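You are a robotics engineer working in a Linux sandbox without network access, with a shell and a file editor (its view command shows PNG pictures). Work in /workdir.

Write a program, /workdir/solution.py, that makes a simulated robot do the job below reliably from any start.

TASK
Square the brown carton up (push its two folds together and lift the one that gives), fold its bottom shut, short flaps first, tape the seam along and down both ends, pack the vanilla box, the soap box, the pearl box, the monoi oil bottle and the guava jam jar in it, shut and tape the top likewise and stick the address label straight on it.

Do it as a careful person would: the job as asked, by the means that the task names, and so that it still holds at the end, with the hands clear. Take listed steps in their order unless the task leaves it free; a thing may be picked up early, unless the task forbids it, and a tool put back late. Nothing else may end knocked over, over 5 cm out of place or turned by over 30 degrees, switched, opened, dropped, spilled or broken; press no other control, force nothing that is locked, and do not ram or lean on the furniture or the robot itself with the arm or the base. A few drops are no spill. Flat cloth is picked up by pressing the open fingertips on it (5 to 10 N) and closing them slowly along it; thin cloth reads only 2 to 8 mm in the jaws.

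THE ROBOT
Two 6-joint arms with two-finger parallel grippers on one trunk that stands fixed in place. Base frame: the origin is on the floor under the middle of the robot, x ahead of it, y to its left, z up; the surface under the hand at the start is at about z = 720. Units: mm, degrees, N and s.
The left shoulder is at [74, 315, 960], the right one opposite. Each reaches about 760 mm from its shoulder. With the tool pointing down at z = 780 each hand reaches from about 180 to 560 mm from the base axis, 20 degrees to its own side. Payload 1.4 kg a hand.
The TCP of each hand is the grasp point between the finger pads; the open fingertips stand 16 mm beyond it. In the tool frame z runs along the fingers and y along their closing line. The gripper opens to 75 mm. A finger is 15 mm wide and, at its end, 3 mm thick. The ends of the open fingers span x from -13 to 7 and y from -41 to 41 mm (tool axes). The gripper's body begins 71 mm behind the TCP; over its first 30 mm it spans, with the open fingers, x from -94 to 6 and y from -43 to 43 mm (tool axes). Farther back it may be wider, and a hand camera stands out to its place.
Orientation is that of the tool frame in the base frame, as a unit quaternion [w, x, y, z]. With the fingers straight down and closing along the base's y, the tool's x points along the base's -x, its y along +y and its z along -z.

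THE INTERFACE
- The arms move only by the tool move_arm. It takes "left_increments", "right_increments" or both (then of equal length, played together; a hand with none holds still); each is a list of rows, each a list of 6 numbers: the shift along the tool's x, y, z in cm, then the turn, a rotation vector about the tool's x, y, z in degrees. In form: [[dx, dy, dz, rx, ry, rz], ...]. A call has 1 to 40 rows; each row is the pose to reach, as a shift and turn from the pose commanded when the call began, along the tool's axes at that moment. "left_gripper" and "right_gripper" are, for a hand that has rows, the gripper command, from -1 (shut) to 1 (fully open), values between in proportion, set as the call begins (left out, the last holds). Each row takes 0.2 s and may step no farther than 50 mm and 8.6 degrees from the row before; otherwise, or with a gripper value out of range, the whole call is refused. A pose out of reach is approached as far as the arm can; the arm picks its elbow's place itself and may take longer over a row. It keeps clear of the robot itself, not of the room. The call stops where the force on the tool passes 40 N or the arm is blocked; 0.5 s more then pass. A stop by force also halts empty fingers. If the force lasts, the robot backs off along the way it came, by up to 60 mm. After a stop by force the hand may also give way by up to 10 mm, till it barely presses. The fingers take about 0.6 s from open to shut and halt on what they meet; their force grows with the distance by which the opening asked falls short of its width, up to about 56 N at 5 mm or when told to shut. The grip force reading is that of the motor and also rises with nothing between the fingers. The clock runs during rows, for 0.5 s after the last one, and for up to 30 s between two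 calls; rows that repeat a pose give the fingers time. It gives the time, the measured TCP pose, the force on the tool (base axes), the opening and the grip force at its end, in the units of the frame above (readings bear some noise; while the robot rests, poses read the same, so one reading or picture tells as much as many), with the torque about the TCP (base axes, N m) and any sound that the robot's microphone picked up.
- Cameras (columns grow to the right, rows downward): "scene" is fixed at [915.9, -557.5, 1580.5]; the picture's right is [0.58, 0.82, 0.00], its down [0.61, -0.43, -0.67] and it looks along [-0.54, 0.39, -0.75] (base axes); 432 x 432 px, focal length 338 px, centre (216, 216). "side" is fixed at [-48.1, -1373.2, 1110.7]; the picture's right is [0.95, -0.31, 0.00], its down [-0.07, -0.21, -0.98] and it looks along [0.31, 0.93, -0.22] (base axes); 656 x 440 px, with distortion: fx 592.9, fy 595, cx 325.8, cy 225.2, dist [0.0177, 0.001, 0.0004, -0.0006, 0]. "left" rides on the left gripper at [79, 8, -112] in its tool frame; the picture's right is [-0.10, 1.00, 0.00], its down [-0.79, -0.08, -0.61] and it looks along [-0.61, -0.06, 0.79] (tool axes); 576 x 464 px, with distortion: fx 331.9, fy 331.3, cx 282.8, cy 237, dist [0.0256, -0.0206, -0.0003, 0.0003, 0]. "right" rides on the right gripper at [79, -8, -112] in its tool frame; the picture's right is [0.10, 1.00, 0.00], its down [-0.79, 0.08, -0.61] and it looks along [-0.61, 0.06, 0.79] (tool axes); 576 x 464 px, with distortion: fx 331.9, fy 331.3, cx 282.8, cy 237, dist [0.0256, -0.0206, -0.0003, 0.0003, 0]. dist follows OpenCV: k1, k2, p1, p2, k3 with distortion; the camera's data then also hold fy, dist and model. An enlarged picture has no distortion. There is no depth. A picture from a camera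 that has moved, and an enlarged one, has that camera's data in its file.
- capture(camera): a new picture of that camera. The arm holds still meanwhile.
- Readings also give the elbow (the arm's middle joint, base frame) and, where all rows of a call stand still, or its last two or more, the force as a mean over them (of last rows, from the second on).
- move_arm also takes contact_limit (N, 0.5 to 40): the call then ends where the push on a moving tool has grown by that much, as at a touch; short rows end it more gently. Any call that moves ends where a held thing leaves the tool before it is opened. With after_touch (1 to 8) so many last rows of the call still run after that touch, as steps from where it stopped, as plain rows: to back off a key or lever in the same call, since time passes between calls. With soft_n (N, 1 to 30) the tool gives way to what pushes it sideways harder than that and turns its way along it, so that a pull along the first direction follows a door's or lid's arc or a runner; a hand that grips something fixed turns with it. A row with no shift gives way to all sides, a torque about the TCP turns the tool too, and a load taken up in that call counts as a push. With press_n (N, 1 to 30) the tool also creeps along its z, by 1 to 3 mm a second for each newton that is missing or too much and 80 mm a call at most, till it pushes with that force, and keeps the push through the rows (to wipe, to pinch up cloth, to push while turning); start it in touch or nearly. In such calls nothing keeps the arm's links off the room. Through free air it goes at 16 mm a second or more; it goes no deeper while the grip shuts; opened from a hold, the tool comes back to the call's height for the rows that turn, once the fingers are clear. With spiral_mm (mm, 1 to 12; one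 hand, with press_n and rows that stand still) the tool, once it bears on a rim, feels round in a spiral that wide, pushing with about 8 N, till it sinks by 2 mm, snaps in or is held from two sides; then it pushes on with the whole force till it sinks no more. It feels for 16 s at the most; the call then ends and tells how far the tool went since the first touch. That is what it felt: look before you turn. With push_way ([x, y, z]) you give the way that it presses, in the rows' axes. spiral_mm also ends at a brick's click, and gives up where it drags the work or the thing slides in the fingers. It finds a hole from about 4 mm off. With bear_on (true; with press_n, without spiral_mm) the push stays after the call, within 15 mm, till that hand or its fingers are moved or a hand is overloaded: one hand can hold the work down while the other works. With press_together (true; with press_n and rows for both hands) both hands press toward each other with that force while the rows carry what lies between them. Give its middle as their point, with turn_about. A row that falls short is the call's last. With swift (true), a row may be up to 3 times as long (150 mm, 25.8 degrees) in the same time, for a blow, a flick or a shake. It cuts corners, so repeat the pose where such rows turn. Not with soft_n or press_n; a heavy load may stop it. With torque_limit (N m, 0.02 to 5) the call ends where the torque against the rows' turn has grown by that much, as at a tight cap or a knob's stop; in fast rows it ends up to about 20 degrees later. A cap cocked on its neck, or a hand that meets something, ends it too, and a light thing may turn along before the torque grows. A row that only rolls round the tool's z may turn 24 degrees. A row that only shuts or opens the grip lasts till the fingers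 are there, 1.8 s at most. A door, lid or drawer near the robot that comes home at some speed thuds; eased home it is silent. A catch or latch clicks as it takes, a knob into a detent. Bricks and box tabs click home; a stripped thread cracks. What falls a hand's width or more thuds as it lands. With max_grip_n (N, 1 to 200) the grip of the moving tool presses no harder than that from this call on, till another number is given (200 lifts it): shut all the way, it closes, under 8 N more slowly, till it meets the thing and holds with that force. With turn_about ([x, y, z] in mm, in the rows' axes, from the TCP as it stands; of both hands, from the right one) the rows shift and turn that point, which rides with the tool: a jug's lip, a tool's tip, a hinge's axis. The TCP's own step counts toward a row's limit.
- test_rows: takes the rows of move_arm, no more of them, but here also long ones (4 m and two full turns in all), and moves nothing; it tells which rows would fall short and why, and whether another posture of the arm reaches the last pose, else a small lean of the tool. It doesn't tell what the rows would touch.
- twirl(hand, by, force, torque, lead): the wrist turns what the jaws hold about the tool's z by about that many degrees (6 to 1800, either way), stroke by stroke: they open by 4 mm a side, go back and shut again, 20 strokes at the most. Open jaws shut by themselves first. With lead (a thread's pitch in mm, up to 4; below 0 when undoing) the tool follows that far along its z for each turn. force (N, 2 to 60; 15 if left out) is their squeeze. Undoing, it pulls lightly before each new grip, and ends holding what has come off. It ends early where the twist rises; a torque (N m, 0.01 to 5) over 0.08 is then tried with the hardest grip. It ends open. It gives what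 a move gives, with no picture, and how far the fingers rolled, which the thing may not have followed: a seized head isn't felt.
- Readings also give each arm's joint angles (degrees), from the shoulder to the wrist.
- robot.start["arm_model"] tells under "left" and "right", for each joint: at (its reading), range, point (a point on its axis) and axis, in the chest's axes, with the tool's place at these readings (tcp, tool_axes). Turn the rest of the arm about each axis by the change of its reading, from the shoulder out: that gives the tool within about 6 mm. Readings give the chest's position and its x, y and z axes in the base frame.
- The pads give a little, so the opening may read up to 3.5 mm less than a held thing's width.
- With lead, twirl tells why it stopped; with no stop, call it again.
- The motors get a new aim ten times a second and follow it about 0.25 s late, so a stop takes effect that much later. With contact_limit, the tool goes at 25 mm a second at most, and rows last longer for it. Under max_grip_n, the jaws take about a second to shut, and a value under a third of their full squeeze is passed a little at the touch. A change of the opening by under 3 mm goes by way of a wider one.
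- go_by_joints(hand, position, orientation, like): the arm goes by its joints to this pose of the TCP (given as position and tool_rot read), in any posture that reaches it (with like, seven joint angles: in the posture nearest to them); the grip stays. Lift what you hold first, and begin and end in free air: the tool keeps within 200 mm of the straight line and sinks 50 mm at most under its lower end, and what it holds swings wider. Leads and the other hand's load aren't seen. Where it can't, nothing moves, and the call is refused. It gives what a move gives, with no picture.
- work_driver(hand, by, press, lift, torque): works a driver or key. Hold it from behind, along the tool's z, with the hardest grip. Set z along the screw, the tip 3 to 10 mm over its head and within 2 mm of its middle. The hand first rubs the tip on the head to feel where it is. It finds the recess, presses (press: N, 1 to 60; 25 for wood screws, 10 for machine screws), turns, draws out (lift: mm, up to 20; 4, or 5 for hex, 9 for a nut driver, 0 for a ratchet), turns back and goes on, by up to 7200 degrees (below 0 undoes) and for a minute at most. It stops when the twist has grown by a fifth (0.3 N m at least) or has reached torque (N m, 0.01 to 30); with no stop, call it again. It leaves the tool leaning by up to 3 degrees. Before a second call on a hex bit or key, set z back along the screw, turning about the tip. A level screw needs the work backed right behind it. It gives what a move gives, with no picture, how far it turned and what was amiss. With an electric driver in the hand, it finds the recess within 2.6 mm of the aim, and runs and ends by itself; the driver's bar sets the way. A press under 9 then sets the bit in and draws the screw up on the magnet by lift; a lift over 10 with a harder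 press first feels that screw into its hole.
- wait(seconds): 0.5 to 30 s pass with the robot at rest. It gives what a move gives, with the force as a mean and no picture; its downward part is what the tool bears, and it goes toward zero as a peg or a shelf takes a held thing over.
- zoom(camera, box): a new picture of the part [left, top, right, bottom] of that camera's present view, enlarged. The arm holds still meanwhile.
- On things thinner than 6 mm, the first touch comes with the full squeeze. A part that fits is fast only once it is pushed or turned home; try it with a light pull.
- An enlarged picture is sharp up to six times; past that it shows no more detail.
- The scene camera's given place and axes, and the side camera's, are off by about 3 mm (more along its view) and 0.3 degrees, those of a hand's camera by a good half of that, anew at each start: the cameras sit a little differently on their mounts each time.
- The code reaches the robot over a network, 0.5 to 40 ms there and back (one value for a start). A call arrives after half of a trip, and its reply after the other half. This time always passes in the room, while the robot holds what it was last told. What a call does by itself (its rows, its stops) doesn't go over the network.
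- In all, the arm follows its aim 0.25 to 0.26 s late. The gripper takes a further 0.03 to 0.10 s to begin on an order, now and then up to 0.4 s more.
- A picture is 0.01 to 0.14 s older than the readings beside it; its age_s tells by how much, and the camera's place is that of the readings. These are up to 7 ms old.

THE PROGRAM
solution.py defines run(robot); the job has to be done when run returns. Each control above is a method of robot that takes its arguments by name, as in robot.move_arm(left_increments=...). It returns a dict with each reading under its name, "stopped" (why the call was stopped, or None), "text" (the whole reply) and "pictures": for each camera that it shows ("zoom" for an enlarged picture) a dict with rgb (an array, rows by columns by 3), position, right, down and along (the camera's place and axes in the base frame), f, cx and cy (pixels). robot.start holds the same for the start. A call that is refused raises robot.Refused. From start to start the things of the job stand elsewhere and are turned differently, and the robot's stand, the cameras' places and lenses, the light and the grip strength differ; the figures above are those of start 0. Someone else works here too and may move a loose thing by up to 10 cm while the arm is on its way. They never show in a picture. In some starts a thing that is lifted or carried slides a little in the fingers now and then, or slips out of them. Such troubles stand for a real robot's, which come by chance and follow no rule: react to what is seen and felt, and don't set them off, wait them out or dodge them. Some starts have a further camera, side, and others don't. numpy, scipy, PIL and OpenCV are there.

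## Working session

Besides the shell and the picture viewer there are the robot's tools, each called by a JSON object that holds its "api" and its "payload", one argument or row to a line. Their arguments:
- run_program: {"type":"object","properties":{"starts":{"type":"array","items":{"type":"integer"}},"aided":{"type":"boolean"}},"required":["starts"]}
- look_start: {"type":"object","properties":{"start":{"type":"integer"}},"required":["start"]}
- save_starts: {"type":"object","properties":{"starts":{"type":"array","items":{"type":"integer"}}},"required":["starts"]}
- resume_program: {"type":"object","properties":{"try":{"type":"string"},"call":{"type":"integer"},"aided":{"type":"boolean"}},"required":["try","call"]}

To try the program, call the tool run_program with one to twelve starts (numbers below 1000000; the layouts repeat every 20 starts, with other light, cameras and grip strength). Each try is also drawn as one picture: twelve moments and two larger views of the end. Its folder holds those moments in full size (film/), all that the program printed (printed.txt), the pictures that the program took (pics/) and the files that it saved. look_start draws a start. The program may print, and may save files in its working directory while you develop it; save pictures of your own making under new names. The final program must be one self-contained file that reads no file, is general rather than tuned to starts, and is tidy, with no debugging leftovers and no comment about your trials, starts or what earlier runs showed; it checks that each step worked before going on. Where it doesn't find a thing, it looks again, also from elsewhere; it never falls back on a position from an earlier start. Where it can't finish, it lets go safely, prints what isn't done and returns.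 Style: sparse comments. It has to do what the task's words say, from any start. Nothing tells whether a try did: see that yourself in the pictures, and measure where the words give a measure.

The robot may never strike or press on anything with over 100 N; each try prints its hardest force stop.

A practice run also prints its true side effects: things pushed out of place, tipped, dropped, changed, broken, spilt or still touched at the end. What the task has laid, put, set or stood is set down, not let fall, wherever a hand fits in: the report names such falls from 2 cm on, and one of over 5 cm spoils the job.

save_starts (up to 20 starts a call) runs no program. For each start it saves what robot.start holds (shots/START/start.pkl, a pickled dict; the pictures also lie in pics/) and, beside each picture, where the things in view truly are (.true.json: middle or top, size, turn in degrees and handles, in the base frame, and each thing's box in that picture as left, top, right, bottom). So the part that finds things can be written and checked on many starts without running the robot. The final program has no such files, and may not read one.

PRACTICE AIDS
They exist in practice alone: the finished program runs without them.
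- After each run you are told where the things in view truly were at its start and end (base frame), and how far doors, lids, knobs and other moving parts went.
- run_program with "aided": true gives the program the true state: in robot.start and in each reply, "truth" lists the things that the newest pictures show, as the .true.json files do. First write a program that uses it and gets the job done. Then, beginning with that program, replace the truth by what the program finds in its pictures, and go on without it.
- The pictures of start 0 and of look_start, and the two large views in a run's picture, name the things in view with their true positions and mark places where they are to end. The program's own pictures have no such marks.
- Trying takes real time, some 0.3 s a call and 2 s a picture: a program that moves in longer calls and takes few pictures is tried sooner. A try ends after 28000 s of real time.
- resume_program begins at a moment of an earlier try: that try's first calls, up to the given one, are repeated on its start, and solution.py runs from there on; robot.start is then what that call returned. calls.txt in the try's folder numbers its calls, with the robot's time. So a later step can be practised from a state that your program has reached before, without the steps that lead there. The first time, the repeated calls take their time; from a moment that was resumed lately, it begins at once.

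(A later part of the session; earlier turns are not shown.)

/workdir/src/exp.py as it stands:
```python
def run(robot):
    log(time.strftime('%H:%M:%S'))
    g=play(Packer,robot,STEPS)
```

```bash
cd /workdir && wc -l src/*.py && cat b.sh && cat src/core.py src/body.py
```

```text
    68 src/body.py
     1 src/cal_dev.py
   155 src/carton.py
   182 src/core.py
   114 src/dev.py
     3 src/exp.py
   108 src/eyes.py
   393 src/fold.py
    27 src/job.py
   323 src/motion.py
   270 src/pack.py
   212 src/see.py
   281 src/tape.py
   157 src/things.py
   201 src/work.py
  2495 total
#!/bin/bash
cd /workdir; cat src/{core,body,motion,see,carton,eyes}.py $(for f in things work fold tape pack job; do ls src/$f.py 2>/dev/null; done) src/dev.py ${@:-src/exp.py} > solution.py; python3 -m py_compile solution.py
"""Squares, folds, tapes, packs, closes and labels a carton with two soft arms."""
import itertools
import re

import cv2
import numpy as np
from scipy.ndimage import gaussian_filter1d, map_coordinates
from scipy.spatial.transform import Rotation

X, Y, Z = np.eye(3)
TABLE = 720.0
SIGN = {"left": 1.0, "right": -1.0}
OTHER = {"left": "right", "right": "left"}


class Trouble(Exception):
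    pass


class Slipped(Trouble):
    pass


# Geometry. A pose is (point, axes); most functions also take stacks of them.

def vec(*a):
    return np.array(a, float)


def unit(v):
    return v / (np.linalg.norm(v, axis=-1, keepdims=True) + 1e-12)


def wrap(degrees, period=360):
    return (degrees + period / 2) % period - period / 2


def heading(v):
    return np.degrees(np.arctan2(v[1], v[0]))


def spin(k, degrees):
    a = np.radians(degrees)
    i, j = (k + 1) % 3, (k + 2) % 3
    R = np.zeros(np.shape(a) + (3, 3))
    R[..., k, k] = 1
    R[..., i, i] = R[..., j, j] = np.cos(a)
    R[..., j, i] = np.sin(a)
    R[..., i, j] = -R[..., j, i]
    return R


def rx(degrees):
    return spin(0, degrees)


def ry(degrees):
    return spin(1, degrees)


def rz(degrees):
    return spin(2, degrees)


def rotvec(R):
    return np.degrees(Rotation.from_matrix(R).as_rotvec())


def from_rotvec(v):
    return Rotation.from_rotvec(np.radians(v)).as_matrix()


def down(yaw=0.0, pitch=0.0):
    """Fingers down, then pitched forward and turned about the vertical."""
    return rz(yaw) @ ry(180 - pitch)


def leaning(way, lean):
    """The turn that swings fingers which point down toward the heading way."""
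    return rz(way) @ ry(-lean) @ rz(-way)


TIP = vec(-3, 0, 16)


def tip(p, R, at=TIP):
    """The pose that puts this point of the tool at p."""
    return p - R @ at, R


def touching(p, R, normal):
    """The pose in which the shut fingertips touch, at p, a face with this normal."""
    return tip(p, R, TIP - vec(10, 3, 0) * np.tanh(6 * normal @ R))


def shifted(pose, by):
    return pose[0] + by, pose[1]


def backed(pose, by):
    return pose[0] - by * pose[1][:, 2], pose[1]


def relative(pose, other):
    """The other pose, in the axes of the first."""
    return pose[1].T @ (other[0] - pose[0]), pose[1].T @ other[1]


def carrying(hold, p, R, at=0 * X):
    """The pose of the tool that gives a held thing the axes R and puts its point at on p."""
    return tip(p, R @ hold[1].T, hold[0] + hold[1] @ at)


def between(a, b, u):
    return a[0] + (b[0] - a[0]) * u, from_rotvec(rotvec(b[1] @ a[1].T) * u) @ a[1]


def apart(a, b):
    return np.linalg.norm(a[0] - b[0]), np.linalg.norm(rotvec(b[1] @ a[1].T))


def stack(poses):
    return np.array([p for p, _ in poses]), np.array([R for _, R in poses])


def pose_of(reply, side):
    w, x, y, z = reply[side + "_tool_rot"]
    return np.array(reply[side + "_position"], float), Rotation.from_quat([x, y, z, w]).as_matrix()


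# The arms

LIMITS = np.array([[-148, 173], [-88, 118], [2, 175], [-88, 88], [2, 178], [-118, 118]], float)
WRIST = vec(44, 0, 166.3)
MOUNT = np.array([[0, 0, 1], [0, 1, 0], [-1, 0, 0]], float)


def base(side):
    return vec(60, 300 * SIGN[side], 960)


def joints(side, p, R):
    """Joint angles for a TCP pose, and how much farther the arm could stretch."""
    s = SIGN[side]
    w = p - R @ WRIST - base(side)
    yaw = np.degrees(np.arctan2(w[..., 1], w[..., 0]))
    Ra = rz(-yaw) @ R
    swing = np.degrees(np.arcsin(np.clip(Ra[..., 1, 2], -1, 1)))
    pitch = wrap(np.degrees(np.arctan2(-Ra[..., 2, 2], Ra[..., 0, 2])) - 90) + 90
    Rw = rz(-swing) @ ry(-pitch) @ Ra
    roll = np.degrees(np.arctan2(Rw[..., 2, 1], Rw[..., 1, 1]))
    r = np.hypot(w[..., 0], w[..., 1]) - 20 - 74 * np.cos(np.radians(pitch))
    h = w[..., 2] + 74 * np.sin(np.radians(pitch))
    a, b, d = 264.0, np.hypot(245, 60), np.hypot(r, h)
    spare = a + b - 1 - d
    d = np.clip(d, 20, a + b - 1e-6)
    shoulder = np.degrees(np.arctan2(r, h) - np.arccos(np.clip((a * a + d * d - b * b) / (2 * a * d), -1, 1)))
    elbow = 180 - np.degrees(np.arccos(np.clip((a * a + b * b - d * d) / (2 * a * b), -1, 1)) - np.arctan2(60, 245))
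    q = np.stack([-s * yaw, shoulder, elbow, pitch - shoulder - elbow + 90, 90 + s * swing, -s * roll], -1)
    return q, spare


def forward(side, q):
    """TCP pose at these joint angles, and the points along the arm."""
    s = SIGN[side]
    R = rz(-s * q[..., 0])
    points = [base(side) + R @ vec(20, 0, 0)]
    for angle, link in ((q[..., 1], vec(0, 0, 264)), (q[..., 2] - 90, vec(245, 0, 60)), (q[..., 3], vec(74, 0, 0))):
        R = R @ ry(angle)
        points.append(points[-1] + R @ link)
    R = R @ rz(s * (q[..., 4] - 90)) @ rx(-s * q[..., 5]) @ MOUNT
    return points[-1] + R @ WRIST, R, points


def jacobian(side, q):
    """Columns: shift (mm) and turn (degrees) of the TCP for one degree of each joint."""
    s = SIGN[side]
    p, R, pts = forward(side, q)
    bend = rz(-s * q[0]) @ Y
    axes = np.array([-s * Z, bend, bend, bend, s * np.cross(unit(pts[3] - pts[2]), bend), -s * R[:, 2]])
    origins = np.array([base(side), pts[0], pts[1], pts[2], pts[3], pts[3]])
    return np.hstack([np.cross(axes, p - origins) * np.pi / 180, axes]).T


# Shapes for keeping clear: balls (x, y, z, radius) for the robot, blocks (centre, axes, half size) for the rest

def beads(a, b, r, r2=None):
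    r2 = r if r2 is None else r2
    n = int(np.linalg.norm(np.subtract(b, a)) / (0.55 * (r + r2))) + 2
    return np.linspace(np.r_[a, r], np.r_[b, r2], n)


PALM = np.vstack([beads((x, -29, -85), (x, 29, -85), 15) for x in (-80, -55, -30, -8)]
                 + [beads((-44, 0, -115), (-44, 0, -170), 31), beads((10, 0, -92), (70, 0, -115), 9), [[85, 0, -122, 21]]])
FINGER = np.vstack([beads((3, 2, 12), (-3, 14, -58), 4, 13), beads((-10, 2, 12), (-50, 8, -35), 4, 9),
                    beads((-50, 8, -35), (-85, 14, -58), 9, 13), beads((-15, 6, -15), (-40, 14, -58), 7, 13)])


def hand_balls(width):
    finger = FINGER + [0, width / 2, 0, 0]
    return np.vstack([PALM, finger, finger * [1, -1, 1, 1]])


def placed(balls, p, R):
    centres = np.einsum("...ij,nj->...ni", R, balls[:, :3]) + p[..., None, :]
    return np.concatenate([centres, np.broadcast_to(balls[:, 3:], centres.shape[:-1] + (1,))], -1)


def link_balls(side, q):
    _, _, (shoulder, elbow, wrist, swivel) = forward(side, q)
    bend = rz(-SIGN[side] * q[..., 0]) @ Y
    knee = elbow + rz(-SIGN[side] * q[..., 0]) @ ry(q[..., 1] + q[..., 2] - 90) @ Z * 60
    motor = swivel + 62 * np.cross(unit(swivel - wrist), bend)
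    rods = []
    for a, b, r, n in ((shoulder, elbow, 48, 6), (knee, wrist, 44, 7), (wrist, motor, 38, 4), (swivel, motor, 36, 2)):
        centres = a[..., None, :] + np.linspace(0, 1, n)[:, None] * (b - a)[..., None, :]
        rods.append(np.concatenate([centres, np.full(centres.shape[:-1] + (1,), r)], -1))
    return np.concatenate(rods, -2)


def gap(a, b):
    """The least gap between two sets of balls, for each pose of a stack."""
    p, q = a[..., :3], b[..., :3]
    square = (p * p).sum(-1)[..., :, None] + (q * q).sum(-1)[..., None, :] - 2 * p @ np.swapaxes(q, -1, -2)
    return (np.sqrt(np.maximum(square, 0)) - a[..., :, None, 3] - b[..., None, :, 3]).min((-1, -2))


def block_gap(balls, blocks):
    """The least gap between balls and blocks, for each pose of a stack."""
    centre, R, half = (np.array(part) for part in zip(*blocks))
    points = balls[..., :3].reshape(-1, 3)
    x, y, z = (abs(points @ R[:, :, k].T - (centre * R[:, :, k]).sum(1)) - half[:, k] for k in range(3))
    d = np.sqrt(sum(np.maximum(v, 0) ** 2 for v in (x, y, z))) + np.minimum(np.maximum(np.maximum(x, y), z), 0)
    return (d.min(1).reshape(balls.shape[:-1]) - balls[..., 3]).min(-1)


CORNERS = np.array(list(itertools.product((-1, 1), repeat=3)), float)


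def corners(block):
    centre, R, half = block
    return centre + (CORNERS * half) @ R.T


def block_balls(block, r):
    """Balls that fill a block."""
    centre, R, half = block
    r = min(r, half.min())
    grid = np.array(list(itertools.product(*(np.linspace(r - h, h - r, int(1.4 * (h - r) / r + 1.9)) for h in half))))
    return np.column_stack([centre + grid @ R.T, np.full(len(grid), r * 1.15)])
```

```bash
cd /workdir && cat src/motion.py
```

```text
# Moving

FRICTION = vec(0.18, 0.55, 0.58, 0.55, 0.55, 0.3)
STIFFNESS = vec(80, 80, 80, 10, 10, 10) * np.pi / 180
BACKLASH = 0.08
MOST_LEAD = 100
BODY = ((25, 0, 830), (131, 426, 34)), ((0, 0, 1200), (40, 40, 400)), ((60, 300, 920), (50, 50, 70)), ((60, -300, 920), (50, 50, 70))
NOTHING = np.zeros((0, 4))


def each(value, side):
    return value[side] if isinstance(value, dict) else value


def true_pose(side, q, lag, cal):
    """cal: six joint offsets, the shift and tilt of the arm's base, and the shift and turn of the camera on its mount."""
    p, R, _ = forward(side, q + cal[:6] - BACKLASH * lag)
    tilt = rx(cal[9]) @ ry(cal[10])
    return (p - base(side)) @ tilt.T + base(side) + cal[6:9], tilt @ R


class Arm:
    """One arm: its calibration, what it was last told and where it truly is."""

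    def __init__(self, side, reply):
        self.side = side
        self.cal = np.zeros(17)
        self.lag = np.zeros(6)
        self.bias = np.zeros(6)
        self.thing = self.load = self.push = self.hold = None
        self.held, self.gripped, self.unsure = NOTHING, 0.0, False
        self.read(reply)
        self.told = pose_of(reply, side)
        self.aim = self.pose

    def read(self, reply):
        self.q = joints(self.side, *pose_of(reply, self.side))[0]
        self.angles = list(reply[self.side + "_joint angles"])
        self.width = reply[self.side + "_gripper_width"]
        self.force = np.array(reply[self.side + "_wrist_force"])

    @property
    def pose(self):
        return true_pose(self.side, self.q, self.lag, self.cal)

    @property
    def miss(self):
        return self.pose[0] - self.aim[0]

    @property
    def laden(self):
        """Whether its load bends the arm so much that its camera is off."""
        return self.load is not None and self.load[0][2] > 2

    def joints(self, p, R):
        tilt = rx(self.cal[9]) @ ry(self.cal[10])
        q, spare = joints(self.side, (p - base(self.side) - self.cal[6:9]) @ tilt + base(self.side), tilt.T @ R)
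        return q - self.cal[:6], spare

    def motor(self, p, R):
        return self.joints(p, R)[0]

    def margin(self, p, R):
        """The least distance from a limit, in degrees; negative out of reach."""
        q, spare = self.joints(p, R)
        return np.minimum(spare / 2, np.minimum(q - LIMITS[:, 0], LIMITS[:, 1] - q).min(-1))

    def balls(self, pose=None, width=None, held=NOTHING):
        p, R = pose or self.pose
        hand = np.vstack([hand_balls(self.width if width is None else width), self.held, held])
        return np.concatenate([link_balls(self.side, joints(self.side, p, R)[0]), placed(hand, p, R)], -2)

    def give(self, q, R, *loads):
        """How far the soft joints must be led to bear a load or to push; each is (force, point of the tool)."""
        J, lead = jacobian(self.side, q), np.zeros(6)
        for force, point in filter(None, loads):
            lead += (J[:3].T @ force * 180 / np.pi + J[3:].T @ np.cross(R @ point, force)) / 1000 / STIFFNESS
        return lead

    def lead(self, pose, *loads):
        """How far the command lies beyond the pose; the robot takes too long a lead for a blocked arm."""
        q = self.motor(*pose)
        return np.linalg.norm(jacobian(self.side, q)[:3] @ self.give(q, pose[1], *loads))

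    def order(self, p, R):
        q = self.motor(p, R)
        self.lag = np.clip(self.lag + (q - self.motor(*self.aim)) / 0.2, -1, 1)
        self.aim = (p, R)
        give = self.give(q, R, self.load, self.push) * MOST_LEAD / max(self.lead(self.aim, self.load, self.push), MOST_LEAD)
        q = q + (FRICTION + BACKLASH) * self.lag + self.bias + give
        return forward(self.side, np.clip(q, LIMITS[:, 0] + 0.3, LIMITS[:, 1] - 0.3))[:2]


class Mover:
    """Moves the arms to true poses and keeps them clear of what is known to stand about."""

    def __init__(self, robot):
        self.robot = robot
        self.arm = {side: Arm(side, robot.start) for side in SIGN}
        self.left, self.right = self.arm["left"], self.arm["right"]
        self.blocks = {"robot": [(vec(*centre), np.eye(3), vec(*half)) for centre, half in BODY]}
        self.heard = []
        self.dice = np.random.default_rng(0)

    def take(self, reply):
        for arm in self.arm.values():
            arm.read(reply)
        self.heard += re.findall(r"heard: *(.*)", reply["text"])
        return reply

    def wait(self, seconds):
        self.take(self.robot.wait(seconds=seconds))

    def send(self, orders, grip, options):
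        """Plays commanded poses; False if the robot stopped short of their end."""
        poses = {side: [self.arm[side].told] + list(path) for side, path in orders.items()}
        fine = {side: [] for side in poses}
        for k in range(len(next(iter(orders.values())))):
            n = int(np.ceil(max(max(d / 48, a / 8.3, 1) for d, a in (apart(p[k], p[k + 1]) for p in poses.values()))))
            for side, p in poses.items():
                fine[side] += [between(p[k], p[k + 1], (i + 1) / n) for i in range(n)]
        for first in range(0, len(next(iter(fine.values()))), 40):
            args = dict(options)
            for side, path in fine.items():
                arm = self.arm[side]
                p0, R0 = arm.told
                args[side + "_increments"] = [np.r_[R0.T @ (p - p0) / 10, rotvec(R0.T @ R)].tolist() for p, R in path[first:first + 40]]
                arm.told = path[first:first + 40][-1]
                if side in grip:
                    args[side + "_gripper"] = float(np.clip(grip[side] / 37.5 - 1, -1, 1))
            reply = self.take(self.robot.move_arm(**args))
            short = {side: float(mm) for side, mm in re.findall(r"(left|right) hand out of reach.*?short by ([\d.]+) mm", reply["text"])}
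            lost = [side for side in SIGN if reply["stopped"] or short.get(side, 0) > 10]
            for side in short:
                self.arm[side].unsure = True
            for arm in (self.arm[side] for side in lost):
                arm.told = pose_of(reply, arm.side)
                if arm.side not in fine and arm.push:
                    self.send({arm.side: [arm.order(*arm.aim)]}, {}, {})
                elif "held thing left" not in (reply["stopped"] or ""):
                    arm.aim, arm.bias = arm.pose, np.zeros(6)
            for arm in (self.arm[side] for side in fine):
                if len(arm.held) and arm.width < arm.gripped - 6:
                    arm.aim = arm.pose
                    raise Slipped("a thing has slipped out of the %s hand" % arm.side)
            if "held thing left" in (reply["stopped"] or ""):
                row = re.search(r"in row (\d+)", reply["text"])
                done = first + (int(row.group(1)) - 1 if row else 0)
                return self.send({side: path[min(done, len(path) - 1):] for side, path in fine.items()}, grip, options)
            if lost:
                return False
        return True

    def resume_track(self, arm):
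        """After a row that fell short, only a move by the joints tells what the arm is commanded to."""
        pose = forward(arm.side, arm.q)[:2]
        x, y, z, w = Rotation.from_matrix(pose[1]).as_quat()
        try:
            self.take(self.robot.go_by_joints(hand=arm.side, position=pose[0].tolist(), orientation=[w, x, y, z], like=arm.angles))
            arm.told, arm.aim, arm.unsure = pose, arm.pose, False
        except self.robot.Refused:
            pass

    def move(self, left=None, right=None, speed=150, turn=35, grip=None, hold=0, **options):
        """Takes the tools through their waypoints, in step with each other."""
        paths = {side: [self.arm[side].aim] + (path if isinstance(path, list) else [path])
                 for side, path in (("left", left), ("right", right)) if path is not None}
        longest = max(map(len, paths.values()))
        paths = {side: path + path[-1:] * (longest - len(path)) for side, path in paths.items()}
        times = np.cumsum([0] + [max(max(d / speed, a / turn, 1e-4) for d, a in (apart(p[k], p[k + 1]) for p in paths.values()))
                                 for k in range(longest - 1)])
        orders = {side: [] for side in paths}
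        for t in np.linspace(0, times[-1], int(np.ceil(times[-1] / 0.2)) + 1)[1:]:
            k = min(np.searchsorted(times, t - 1e-9), longest - 1) - 1
            for side, path in paths.items():
                orders[side].append(self.arm[side].order(*between(path[k], path[k + 1], (t - times[k]) / (times[k + 1] - times[k]))))
        return self.send({side: rows + rows[-1:] * hold for side, rows in orders.items()}, grip or {}, options)

    def go(self, side, path, width=None, **options):
        return self.move(**{side: path}, grip=None if width is None else {side: width}, **options)

    def grip(self, side, width, force=200):
        self.send({side: [self.arm[side].told] * 4}, {side: width}, {"max_grip_n": force})
        self.arm[side].gripped = self.arm[side].width
        return self.arm[side].width

    def settle(self, *sides, tol=1.5):
        """Takes out what is left between the aim and the pose reached; for free air only."""
        for _ in range(2):
            todo = {}
            for side in sides:
                arm = self.arm[side]
                d, a = apart(arm.pose, arm.aim)
                if d > tol or a > tol / 2:
                    miss = arm.motor(*arm.aim) + BACKLASH * arm.lag - arm.q
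                    arm.bias = np.clip(arm.bias + miss, -6, 6)
                    arm.lag = np.where(abs(miss) > 0.1, np.sign(miss), arm.lag)
                    todo[side] = arm.aim
            if todo:
                self.move(**todo)

    def relax(self, *sides):
        for side in sides or SIGN:
            self.arm[side].push = None

    def clearance(self, balls, skip=(), also=()):
        """For each pose, an arm's gap to the table, to the things about and to its own upper part."""
        own, balls = gap(balls[..., 1:6:2, :], balls[..., 19:, :]), balls[..., 6:, :]
        body = balls[..., :13 + len(PALM), :] if "table" in skip else balls
        return np.min([own, (body[..., 2] - body[..., 3]).min(-1) - TABLE, self.distance(balls, skip, also)], 0)

    def distance(self, balls, skip=(), also=()):
        return block_gap(balls, [block for name, blocks in self.blocks.items() if name not in skip for block in blocks] + list(also))

    def room(self, paths, width=0, skip=("carton", "table"), alone=False, also=(), held=NOTHING):
        """How well the poses suit, in mm: the least of reach, clearance and the gap between the arms."""
        poses = {side: stack(path) for side, path in paths.items()}
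        least = min(2.5 * self.arm[side].margin(*pose).min() for side, pose in poses.items())
        if least < -10:
            return least - 30
        balls = {side: self.arm[side].balls(pose, each(width, side), held if side == list(paths)[-1] else NOTHING) for side, pose in poses.items()}
        for some in balls.values():
            least = min(least, self.clearance(some, skip, also).min())
        if not alone:
            pair = [balls[side] if side in balls else self.arm[side].balls() for side in SIGN]
            least = min(least, gap(*pair).min() - 30)
        return least

    def room_to_push(self, side, pose, push):
        """The robot refuses a command that comes near its body, and the command for a push lies well beyond the pose."""
        arm = self.arm[side]
        q = arm.motor(*pose)
        commands = forward(side, q + np.linspace(0, 1, 5)[:, None] * arm.give(q, pose[1], push))[:2]
        return min(block_gap(arm.balls(commands, 0)[:, 6:], self.blocks["robot"]).min() - 3, (MOST_LEAD + 20 - arm.lead(pose, push)) / 2)

    def choose(self, score, *ranges, enough=12, cost=None):
        """The best of all combinations, and its room: room counts up to enough, less the cost.

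        A score may yield several rooms, the quick ones first; the least counts. Options early in their ranges cost less.
        """
        cost = cost or (lambda *option: 0.4 * sum(list(values).index(value) for values, value in zip(ranges, option)))
        best, chosen = -np.inf, None
        for option in sorted(itertools.product(*ranges), key=lambda option: cost(*option)):
            price, room = cost(*option), np.inf
            if enough - price <= best:
                break
            rooms = score(*option)
            for part in [rooms] if np.isscalar(rooms) else rooms:
                room = min(room, part)
                if room - price <= best:
                    break
            else:
                best, chosen = min(room, enough) - price, (option, room)
        return chosen

    def way(self, side, goal, width, skip):
        """Poses of a free way to the goal, straight in the joints between up to two turning points."""
        arm, other = self.arm[side], self.arm[OTHER[side]].balls()
        a, b = joints(side, *arm.aim)[0], joints(side, *goal)[0]

        def sample(vias, n=7):
            nodes = np.vstack([a, vias, b])
            return np.vstack([np.linspace(nodes[k], nodes[k + 1], n + 1)[1:] for k in range(3)])

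        def cost(vias):
            q = np.vstack([a, sample(vias)])
            p, R, _ = forward(side, q)
            balls = arm.balls((p, R), width)
            free = np.minimum(self.clearance(balls, skip), gap(balls[:, ::2], other[::2]) - 35)
            steps = np.linalg.norm(np.diff(p, axis=0), axis=1) + 1.5 * np.linalg.norm(np.diff(q, axis=0), axis=1)
            run = np.r_[0, np.cumsum(steps)]
            need = np.minimum(32, np.minimum(free[0] + 0.15 * run, free[-1] + 0.15 * (run[-1] - run)))
            short = np.maximum(need - free, 0).max() + np.maximum(3 - arm.margin(p, R)[1:-1], 0).max()
            return 40 * short + run[-1] + 3 * max(steps.max() - 90, 0), short

        def raised(pose, up):
            lean = leaning(heading(pose[0] - base(side)), up / 8)
            return joints(side, pose[0] + up * Z, lean @ pose[1])[0]

        best = np.array([a + (b - a) / 3, b + (a - b) / 3])
        value, short = cost(best)
        if short > 1:
            tries = [np.array([raised(arm.aim, u), raised(goal, v)]) for u in (10, 70, 140, 220) for v in (10, 70, 140, 220)]
            for k in range(240):
                if k >= len(tries) and short < 1 and k > 40:
                    break
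                vias = tries[k] if k < len(tries) else best + self.dice.normal(size=(2, 6)) * self.dice.choice([4, 10, 22])
                vias = np.clip(vias, LIMITS[:, 0] + 6, LIMITS[:, 1] - 12)
                found = cost(vias)
                if found[0] < value:
                    best, (value, short) = vias, found
        return list(zip(*forward(side, sample(best))[:2]))[:-1] + [goal]

    def travel(self, side, goal, width=None, skip=(), speed=230, turn=45):
        arm = self.arm[side]
        arm.push, arm.bias = None, np.zeros(6)
        for _ in range(3):
            if arm.unsure:
                self.resume_track(arm)
            path = self.way(side, goal, max(arm.width, width or 0), skip)
            if self.go(side, path, width, speed=speed, turn=turn):
                return
            self.go(side, shifted(arm.aim, vec(-15, 25 * SIGN[side], 25)))
        raise Trouble("the %s arm found no free way" % side)

    def arrive(self, goals, width=None):
        """Brings one hand or both to their goals, with the other arm out of the way."""
        def clear(side):
            return gap(self.arm[side].balls(goals[side], each(width, side)), self.arm[OTHER[side]].balls())

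        order = sorted(goals, key=clear, reverse=True)
        if clear(order[0]) < 90 and not self.arm[OTHER[order[0]]].push:
            self.home(OTHER[order[0]])
        for side in order:
            self.travel(side, goals[side], each(width, side))

    def home(self, *sides):
        for side in sorted(sides or SIGN, key=lambda s: -self.arm[s].aim[0][1] * SIGN[s]):
            goal = vec(235, 480 * SIGN[side], 1010), down(-25 * SIGN[side], 10)
            if apart(self.arm[side].aim, goal)[0] > 20:
                self.travel(side, goal)
```

```bash
cd /workdir && cat src/see.py src/carton.py
```

```text
# Seeing

def band(x, low, high, soft):
    return np.clip(np.minimum(x - low, high - x) / soft + 0.5, 0, 1)


COLOURS = {  # hue, saturation, value
    "table": ((95, 195), (0.11, 0.7), (0.1, 0.85)),
    "card": ((19, 49), (0.25, 0.8), (0.1, 0.93)),
    "tape": ((12, 36), (0.58, 2), (0.15, 2)),
    "orange": ((10, 38), (0.38, 2), (0.1, 2)),
    "blue": ((203, 238), (0.42, 2), (0.16, 2)),
    "pink": ((290, 372), (0.1, 0.65), (0.3, 2)),
    "yellow": ((38, 68), (0.35, 2), (0.3, 2)),
    "gold": ((26, 66), (0.3, 2), (0.15, 2)),
    "warm": ((340, 430), (0.4, 2), (0.08, 2)),
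    "red": ((345, 378), (0.55, 2), (0.14, 2)),
    "white": ((-99, 999), (-1, 0.24), (0.6, 2)),
    "dark": ((-99, 999), (-1, 2), (-1, 0.2)),
}


class View:
    """A picture without distortion, with its camera's place and a mask of what the robot hides."""

    def __init__(self, picture, name):
        self.name = name
        self.rgb = np.ascontiguousarray(picture["rgb"][..., :3])
        self.f = vec(picture["f"], picture.get("fy", picture["f"]))
        self.c = vec(picture["cx"], picture["cy"]) - 0.5
        if picture.get("dist") is not None:
            K = np.array([[self.f[0], 0, self.c[0]], [0, self.f[1], self.c[1]], [0, 0, 1]])
            self.rgb = cv2.undistort(self.rgb, K, np.array(picture["dist"], float))
        self.p = np.array(picture["position"], float)
        self.R = Rotation.from_matrix(np.column_stack([picture[k] for k in ("right", "down", "along")])).as_matrix()
        self.size = vec(*self.rgb.shape[1::-1])
        self.clear = np.zeros(self.rgb.shape[:2], np.uint8)
        self.clear[4:-4, 4:-4] = 1
        self.maps = {}

    def project(self, points, pose=None):
        p, R = pose or (self.p, self.R)
        d = (points - p) @ R
        return d[..., :2] / np.maximum(d[..., 2:], 1) * self.f + self.c

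    def ray(self, uv):
        return unit(np.concatenate([(uv - self.c) / self.f, np.ones_like(uv[..., :1])], -1) @ self.R.T)

    def on_level(self, uv, z):
        ray = self.ray(np.asarray(uv, float))
        return self.p + ray * (z - self.p[2]) / np.minimum(ray[..., 2:], -0.02)

    def scale(self, point):
        """Pixels to the millimetre."""
        return self.f[0] / max((point - self.p) @ self.R[:, 2], 1)

    def outline(self, points):
        return cv2.convexHull(np.int32(np.clip(self.project(points), -3000, 3000)))

    def hide(self, points, rim=0):
        if ((points - self.p) @ self.R[:, 2]).max() > 5:
            cv2.fillConvexPoly(self.clear, self.outline(points), 0)
            if rim:
                cv2.polylines(self.clear, [self.outline(points)], True, 0, 2 * rim)

    def hide_balls(self, balls):
        depth = (balls[:, :3] - self.p) @ self.R[:, 2]
        for uv, r, d in zip(self.project(balls[:, :3]), balls[:, 3] + 9, depth):
            if d > r and abs(uv).max() < 3000:
                cv2.circle(self.clear, (int(uv[0]), int(uv[1])), int(1.1 * self.f[0] * r / d), 0, -1)

    def colour(self, name):
        return colour(cv2.GaussianBlur(self.rgb, (0, 0), 0.8), name)

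    def soft(self, name, blur):
        """A blurred map of a colour, and beside it the mask."""
        if (name, blur) not in self.maps:
            self.maps[name, blur] = np.dstack([cv2.GaussianBlur(self.colour(name), (0, 0), blur), np.float32(self.clear)])
        return self.maps[name, blur]

    def at(self, image, points):
        uv = np.rint(self.project(points)).astype(int)
        return image[np.clip(uv[..., 1], 0, len(image) - 1), np.clip(uv[..., 0], 0, image.shape[1] - 1)]


def colour(rgb, name):
    if name == "other":
        return 1 - colour(rgb, "table")
    h, s, v = np.moveaxis(cv2.cvtColor(np.float32(rgb) / 255, cv2.COLOR_RGB2HSV), -1, 0)
    hue, saturation, value = COLOURS[name]
    h = np.where(h + 360 < hue[1] + 10, h + 360, h) if 360 < hue[1] < 500 else h
    return band(h, *hue, 8) * band(s, *saturation, 0.08) * band(v, *value, 0.06)


def climb(score, centre, span, step, rounds=4):
    """The best place on a grid, then on finer grids about it. score takes rows of parameters."""
    centre, step = np.array(centre, float), np.array(step, float)
    counts = np.ceil(np.divide(span, step))
    for _ in range(rounds):
        grid = centre + np.array(list(itertools.product(*(np.arange(-n, n + 1) for n in counts)))) * step
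        values = np.concatenate([score(grid[k:k + 2000]) for k in range(0, len(grid), 2000)])
        centre = grid[values > values.max() - 0.002].mean(0) if counts.max() <= 2 else grid[values.argmax()]
        counts, step = np.minimum(counts, 2), step / 2
    return centre, values.max()


def stood(points, places):
    """Points of a thing, for rows of x, y and turn."""
    return np.einsum("nij,mj->nmi", rz(places[:, 2]), points) + (places * [1, 1, 0])[:, None]


def cast(blocks, origin, rays):
    """Distance along each ray to the first block, and the normal there."""
    centre, R, half = (np.array(part) for part in zip(*blocks))
    o = np.einsum("bi,bij->bj", origin - centre, R)
    d = np.einsum("ni,bij->nbj", rays, R) + 1e-9
    near, far = (-np.sign(d) * half - o) / d, (np.sign(d) * half - o) / d
    t = np.where((near.max(-1) < far.min(-1)) & (near.max(-1) > 0), near.max(-1), 1e5)
    rows, first = np.arange(len(rays)), t.argmin(1)
    face = near[rows, first].argmax(-1)
    return t[rows, first], R[first, :, face] * -np.sign(d[rows, first, face])[:, None]


class Edges:
    """Points on the edges of some blocks that a view shows, and where the picture has them."""

    def __init__(self, view, blocks, only=None, spacing=11):
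        self.view = view
        index, local, along, outward = [], [], [], []
        for n, (centre, R, half) in enumerate(blocks):
            eye = (view.p - centre) @ R
            for k, si, sj in itertools.product(range(3), (-1, 1), (-1, 1)) if only is None or n in only else ():
                i, j = (k + 1) % 3, (k + 2) % 3
                if half[k] > 10 and (si * eye[i] > half[i]) != (sj * eye[j] > half[j]):
                    points = np.zeros((int(2 * half[k] / spacing), 3))
                    points[:, i], points[:, j], points[:, k] = si * half[i], sj * half[j], np.linspace(6 - half[k], half[k] - 6, len(points))
                    local.append(points)
                    index += [n] * len(points)
                    along += [R[:, k]] * len(points)
                    outward += [si * R[:, i] + sj * R[:, j]] * len(points)
        self.index, self.local, along = np.array(index), np.vstack(local), np.array(along)
        points = self.points(blocks)
        distance = np.linalg.norm(points - view.p, axis=1)
        out = unit(np.cross(along, points - view.p))
        out *= np.sign((out * outward).sum(1))[:, None]
        rays = [unit(points + k * out - view.p) for k in (-5, 0.4, 5)]
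        (t0, n0), (t1, _), (t2, n2) = (cast(blocks, view.p, r) for r in rays)
        outer = (t2 > 1e4) & (t1 > 1e4)
        crease = (t0 < 1e4) & (t2 < 1e4) & (((n0 * n2).sum(1) < 0.8) | (abs(((rays[2] * t2[:, None] - rays[0] * t0[:, None]) * n0).sum(1)) > 7))
        uv = view.project(points)
        tangent = view.project(points + along) - uv
        normal = unit(np.column_stack([-tangent[:, 1], tangent[:, 0]]))
        normal *= np.sign(((view.project(points + out) - uv) * normal).sum(1))[:, None]
        keep = (t1 > distance - 4) & (outer | crease) & (view.at(view.clear, points) > 0) & ((points - view.p) @ view.R[:, 2] > 40)
        self.index, self.local, self.uv, self.normal, self.outer = (a[keep] for a in (self.index, self.local, uv, normal, outer))
        self.step = np.linalg.norm(tangent[keep], axis=1)

    def points(self, blocks):
        centre, R = stack([block[:2] for block in blocks])
        return centre[self.index] + np.einsum("nij,nj->ni", R[self.index], self.local)

    def match(self, reach):
        """Looks along each normal for the step from cardboard to something else, or between two faces."""
        self.weight = self.found = self.offset = np.zeros(len(self.uv))
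        if not len(self.uv):
            return self
        s = np.arange(-int(reach) - 5, int(reach) + 6, dtype=float)
        line = self.uv[:, None] + s[:, None] * self.normal[:, None]
        beside = (self.normal[:, ::-1] * [1, -1] * self.step[:, None])[:, None]
        rgb = np.mean([cv2.remap(self.view.rgb, np.float32(line + k * beside), None, cv2.INTER_LINEAR) for k in (-4, -2, 0, 2, 4)], 0)
        clear = cv2.remap(self.view.clear, np.float32(line), None, cv2.INTER_NEAREST)
        slope = np.linalg.norm(gaussian_filter1d(rgb, 0.9, axis=1, order=1), axis=2)[:, 4:-4]
        contrast = slope / (gaussian_filter1d(rgb.max(2), 2, axis=1)[:, 4:-4] + 25)
        card = colour(rgb, "card")
        inside, outside = (card[:, :-8] + card[:, 2:-6]) / 2, (card[:, 8:] + card[:, 6:-2]) / 2
        kind = np.where(self.outer[:, None], inside * (1 - 0.85 * outside), 0.5 * np.maximum(inside, outside) * (reach < 8))
        peak = (slope >= np.roll(slope, 1, 1)) & (slope > np.roll(slope, -1, 1))
        strength = (contrast ** 2 / (contrast ** 2 + 0.04 ** 2) * kind * peak * clear[:, :-8] * clear[:, 8:])[:, 1:-1]
        rows, k = np.arange(len(strength)), (strength * np.exp(-(s[5:-5] / reach) ** 2)).argmax(1)
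        a, b, c = (slope[rows, k + i] for i in range(3))
        self.offset = s[k + 5] + np.clip(0.5 * (a - c) / (a - 2 * b + c - 1e-9), -0.5, 0.5)
        self.weight = strength[rows, k]
        self.found = (self.uv * self.normal).sum(1) + self.offset
        return self

    def miss(self, blocks, pose=None):
        return (self.view.project(self.points(blocks), pose) * self.normal).sum(1) - self.found

    def hits(self, within):
        return (self.weight > 0.15) & (abs(self.offset) < within)


def solve(miss, weight, x, origin, spread, soft, rounds=3):
    """Robust least squares with a prior; gives the parameters and their information matrix."""
    x = np.array(x, float)
    for _ in range(rounds):
        r = miss(x)
        J = np.column_stack([(miss(x + 0.02 * e) - r) / 0.02 for e in np.eye(len(x))])
        w = weight / (soft ** 2 + r ** 2)
        H = J.T @ (w[:, None] * J)
        x -= np.linalg.solve(H + np.diag(spread ** -2.0), J.T @ (w * r) + (x - origin) / spread ** 2)
    return x, H


def nudged(pose, by):
    return pose[0] + by[:3], from_rotvec(by[3:]) @ pose[1]


def difference(a, b):
    return np.r_[a[0] - b[0], rotvec(a[1] @ b[1].T)]


# The carton

LENGTH, WIDTH, HEIGHT, FLAP, CARD = 240.0, 170.0, 111.0, 85.5, 3.5
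HALF_A, HALF_B, LID = 121.7, 87.0, 57.5
LYING = np.array([[0, 0, 1], [1, 0, 0], [0, 1, 0]], float)


class Carton:
    """Its place (x, y, turn), the way it stands, the angle of its walls and those of its flaps.

    Lying, the place is that of the wall on the table. Standing, the turn is that of the seam. The walls are
    numbered right, far, left, near; flaps[0] are at the upper (or far) end, flaps[1] at the other.
    """

    def __init__(self, place, stance="lying", walls=2.0):
        self.place, self.stance, self.walls = np.array(place, float), stance, walls
        self.flaps = np.zeros((2, 4))

    @property
    def yaw(self):
        return self.place[2]

    @property
    def centre(self):
        return vec(*self.place[:2], TABLE + {"lying": WIDTH / 2 + CARD, "legs": HEIGHT / 2 + FLAP, "upright": LID}[self.stance])

    @property
    def shutting(self):
        """Whether both long flaps are far enough down to hide the short ones."""
        return self.flaps[0, ::2].min() > 42

    def at(self, a=0.0, b=0.0, c=0.0):
        return self.centre + rz(self.yaw) @ vec(a, b, c)

    def floor(self, a, b, height):
        return self.at(a, b, TABLE + height - self.centre[2])

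    def top(self, a, b, height):
        return self.at(a, b, LID + height)

    def outward(self, k):
        return rz(self.yaw + 90 * (k - 1)) @ X

    def on_flap(self, k, angle, reach, along=0.0):
        """A point in an upper flap folded by this angle, so far from its crease, and its outer normal."""
        out, t = self.outward(k), np.radians(angle)
        half, high = (HALF_A, HEIGHT / 2 - CARD) if k % 2 else (HALF_B, HEIGHT / 2)
        point = self.centre + half * out + high * Z + reach * (np.cos(t) * Z - np.sin(t) * out) + along * np.cross(Z, out)
        return point, np.cos(t) * out + np.sin(t) * Z

    def facing(self, yaw):
        """The same standing carton, with its seam reckoned the way nearer to yaw."""
        half_turns = round((yaw - self.yaw) / 180)
        return self.moved(self.place + 180 * half_turns * Z, flaps=np.roll(self.flaps, 2 * half_turns, 1))

    def moved(self, place=None, **changes):
        twin = Carton(self.place if place is None else place, self.stance, self.walls)
        twin.flaps = self.flaps.copy()
        twin.__dict__.update(changes)
        return twin

    def blocks(self):
        """The four walls, then the flaps of each end."""
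        slant = rz(180 - self.walls) @ X * WIDTH
        corner = vec(-LENGTH / 2, -WIDTH / 2, 0) if self.stance == "lying" else -(LENGTH * X + slant) / 2
        ring = corner + np.array([0 * X, LENGTH * X, LENGTH * X + slant, slant])
        walls, flaps = [], ([], [])
        for k in range(4):
            edge = ring[(k + 1) % 4] - ring[k]
            R = rz(heading(edge))
            middle, half, high = ring[k] + edge / 2 - R[:, 1] * CARD / 2, np.linalg.norm(edge) / 2, HEIGHT / 2 - CARD * (k % 2)
            walls.append((middle, R, vec(half, CARD / 2, high)))
            for end, up in enumerate((1, -1)):
                Rf = R @ rx(-up * self.flaps[end, k])
                flaps[end].append((middle + up * (high * Z + Rf[:, 2] * FLAP / 2), Rf, vec(half - CARD, CARD / 2, FLAP / 2)))
        R = rz(self.yaw) @ (LYING if self.stance == "lying" else np.eye(3))
        return [(self.centre + R @ c, R @ Rb, half) for c, Rb, half in walls + flaps[0] + flaps[1]]

    def bulk(self, body=False):
        """One block round all of it, or round all but its upper flaps."""
        blocks = self.blocks()
        points = np.vstack([corners(block) for block in (blocks[:4] + blocks[8:] if body else blocks)]) @ rz(self.yaw)
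        return rz(self.yaw) @ (points.min(0) + points.max(0)) / 2, rz(self.yaw), np.ptp(points, axis=0) / 2


def rough_carton(views, carton, span):
    """The place at which the carton's panels best cover what has its colour, and its outline lies on the rim of that."""
    home = carton.moved((0, 0, 0))
    grid = np.array(list(itertools.product((-1, -0.35, 0.35, 1), (0,), (-1, 1))))
    points = np.vstack([c + (grid * (half - 5)) @ R.T for c, R, half in home.blocks()])
    hull = corners(home.bulk(carton.stance != "lying"))
    maps = [cv2.GaussianBlur((1.4 * v.colour("card") - 0.4 - 0.6 * v.colour("table")) * v.clear, (0, 0), 1.5) for v in views]
    reach = max(2, round(9 * views[0].scale(carton.centre)))

    def score(places):
        moved = stood(points, places)
        away = ((places - carton.place) / np.multiply(span, 2)) ** 2
        rim = contrast(views[0], "card", stood(hull, places), reach)[0]
        return np.mean([v.at(m, moved).mean(1) for v, m in zip(views, maps)], 0) + 1.5 * rim - 0.1 * away.sum(1)

    return carton.moved(climb(score, carton.place, span, (12, 12, 6), 3)[0])


def support(views, carton, only=None, within=3.0):
    """How many edge points of these panels the pictures bear out, less those that they don't."""
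    blocks, total = carton.blocks(), 0
    for view in views:
        pixels = np.clip(within * view.scale(carton.centre), 1.5, 7)
        edges = Edges(view, blocks, only, 16).match(pixels + 0.9)
        total += ((edges.weight * np.exp(-(edges.offset / pixels) ** 2) - np.where(edges.outer, 0.4, 0.15)) * np.where(edges.outer, 1, 1.6)).sum()
    return total


def scan_angles(views, carton):
    """Tries all angles of the walls of a lying carton, or of each upper flap of a standing one."""
    if carton.stance == "lying":
        return max((carton.moved(walls=angle) for angle in np.arange(2.0, 120, 4)), key=lambda c: support(views, c, within=6))
    for k in (0, 2) if carton.shutting else (0, 2, 1, 3):
        tries = [carton.moved() for _ in range(22 + 5 * (k % 2))]
        for n, twin in enumerate(tries):
            twin.flaps[0, k] = 5 * n - 15
        carton = max([carton] + tries, key=lambda c: support(views, c, range(4, 8), 5) + (c is carton))
    return carton


def fit_carton(views, carton, loose, reaches=(16, 9, 5, 3)):
    """Fits its place and its angles to the edges; loose is how far the walls, the upper and the lower flaps may be off.

    Also gives the share of its outline that was found, and how uncertain its place is.
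    """
    x = origin = np.r_[carton.place, carton.walls, carton.flaps[0], np.full(4, 90 * (carton.stance == "upright"))]
    spread = np.r_[20, 20, 8, loose[0], np.repeat(loose[1:], 4)]
    spread[5:8:2] = 1 if carton.shutting else spread[5]
    only = range(8) if carton.stance == "upright" else None

    def shape(x):
        return carton.moved(x[:3], walls=x[3], flaps=x[4:].reshape(2, 4))

    for reach in reaches:
        blocks = shape(x).blocks()
        edges = [Edges(v, blocks, only).match(max(2.5, reach * v.scale(carton.centre))) for v in views]
        unit_mm = [1 / max(v.scale(carton.centre), 0.6) for v in views]

        def miss(x):
            blocks = shape(x).blocks()
            return np.concatenate([e.miss(blocks) * mm for e, mm in zip(edges, unit_mm)])

        x, H = solve(miss, np.concatenate([e.weight for e in edges]), x, origin, spread, max(reach / 3, 1.2), 2)
    blocks = shape(x).blocks()
    edges = [Edges(v, blocks, only).match(5) for v in views]
    hits = np.concatenate([e.hits(max(2, 3.5 * e.view.scale(carton.centre)))[e.outer] for e in edges])
    doubt = np.sqrt(np.diag(np.linalg.inv(H + np.diag(spread ** -2.0)))[:3]) * [1, 1, 2]
    return shape(x), hits.sum() / max(len(hits), 1), doubt.max()
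```

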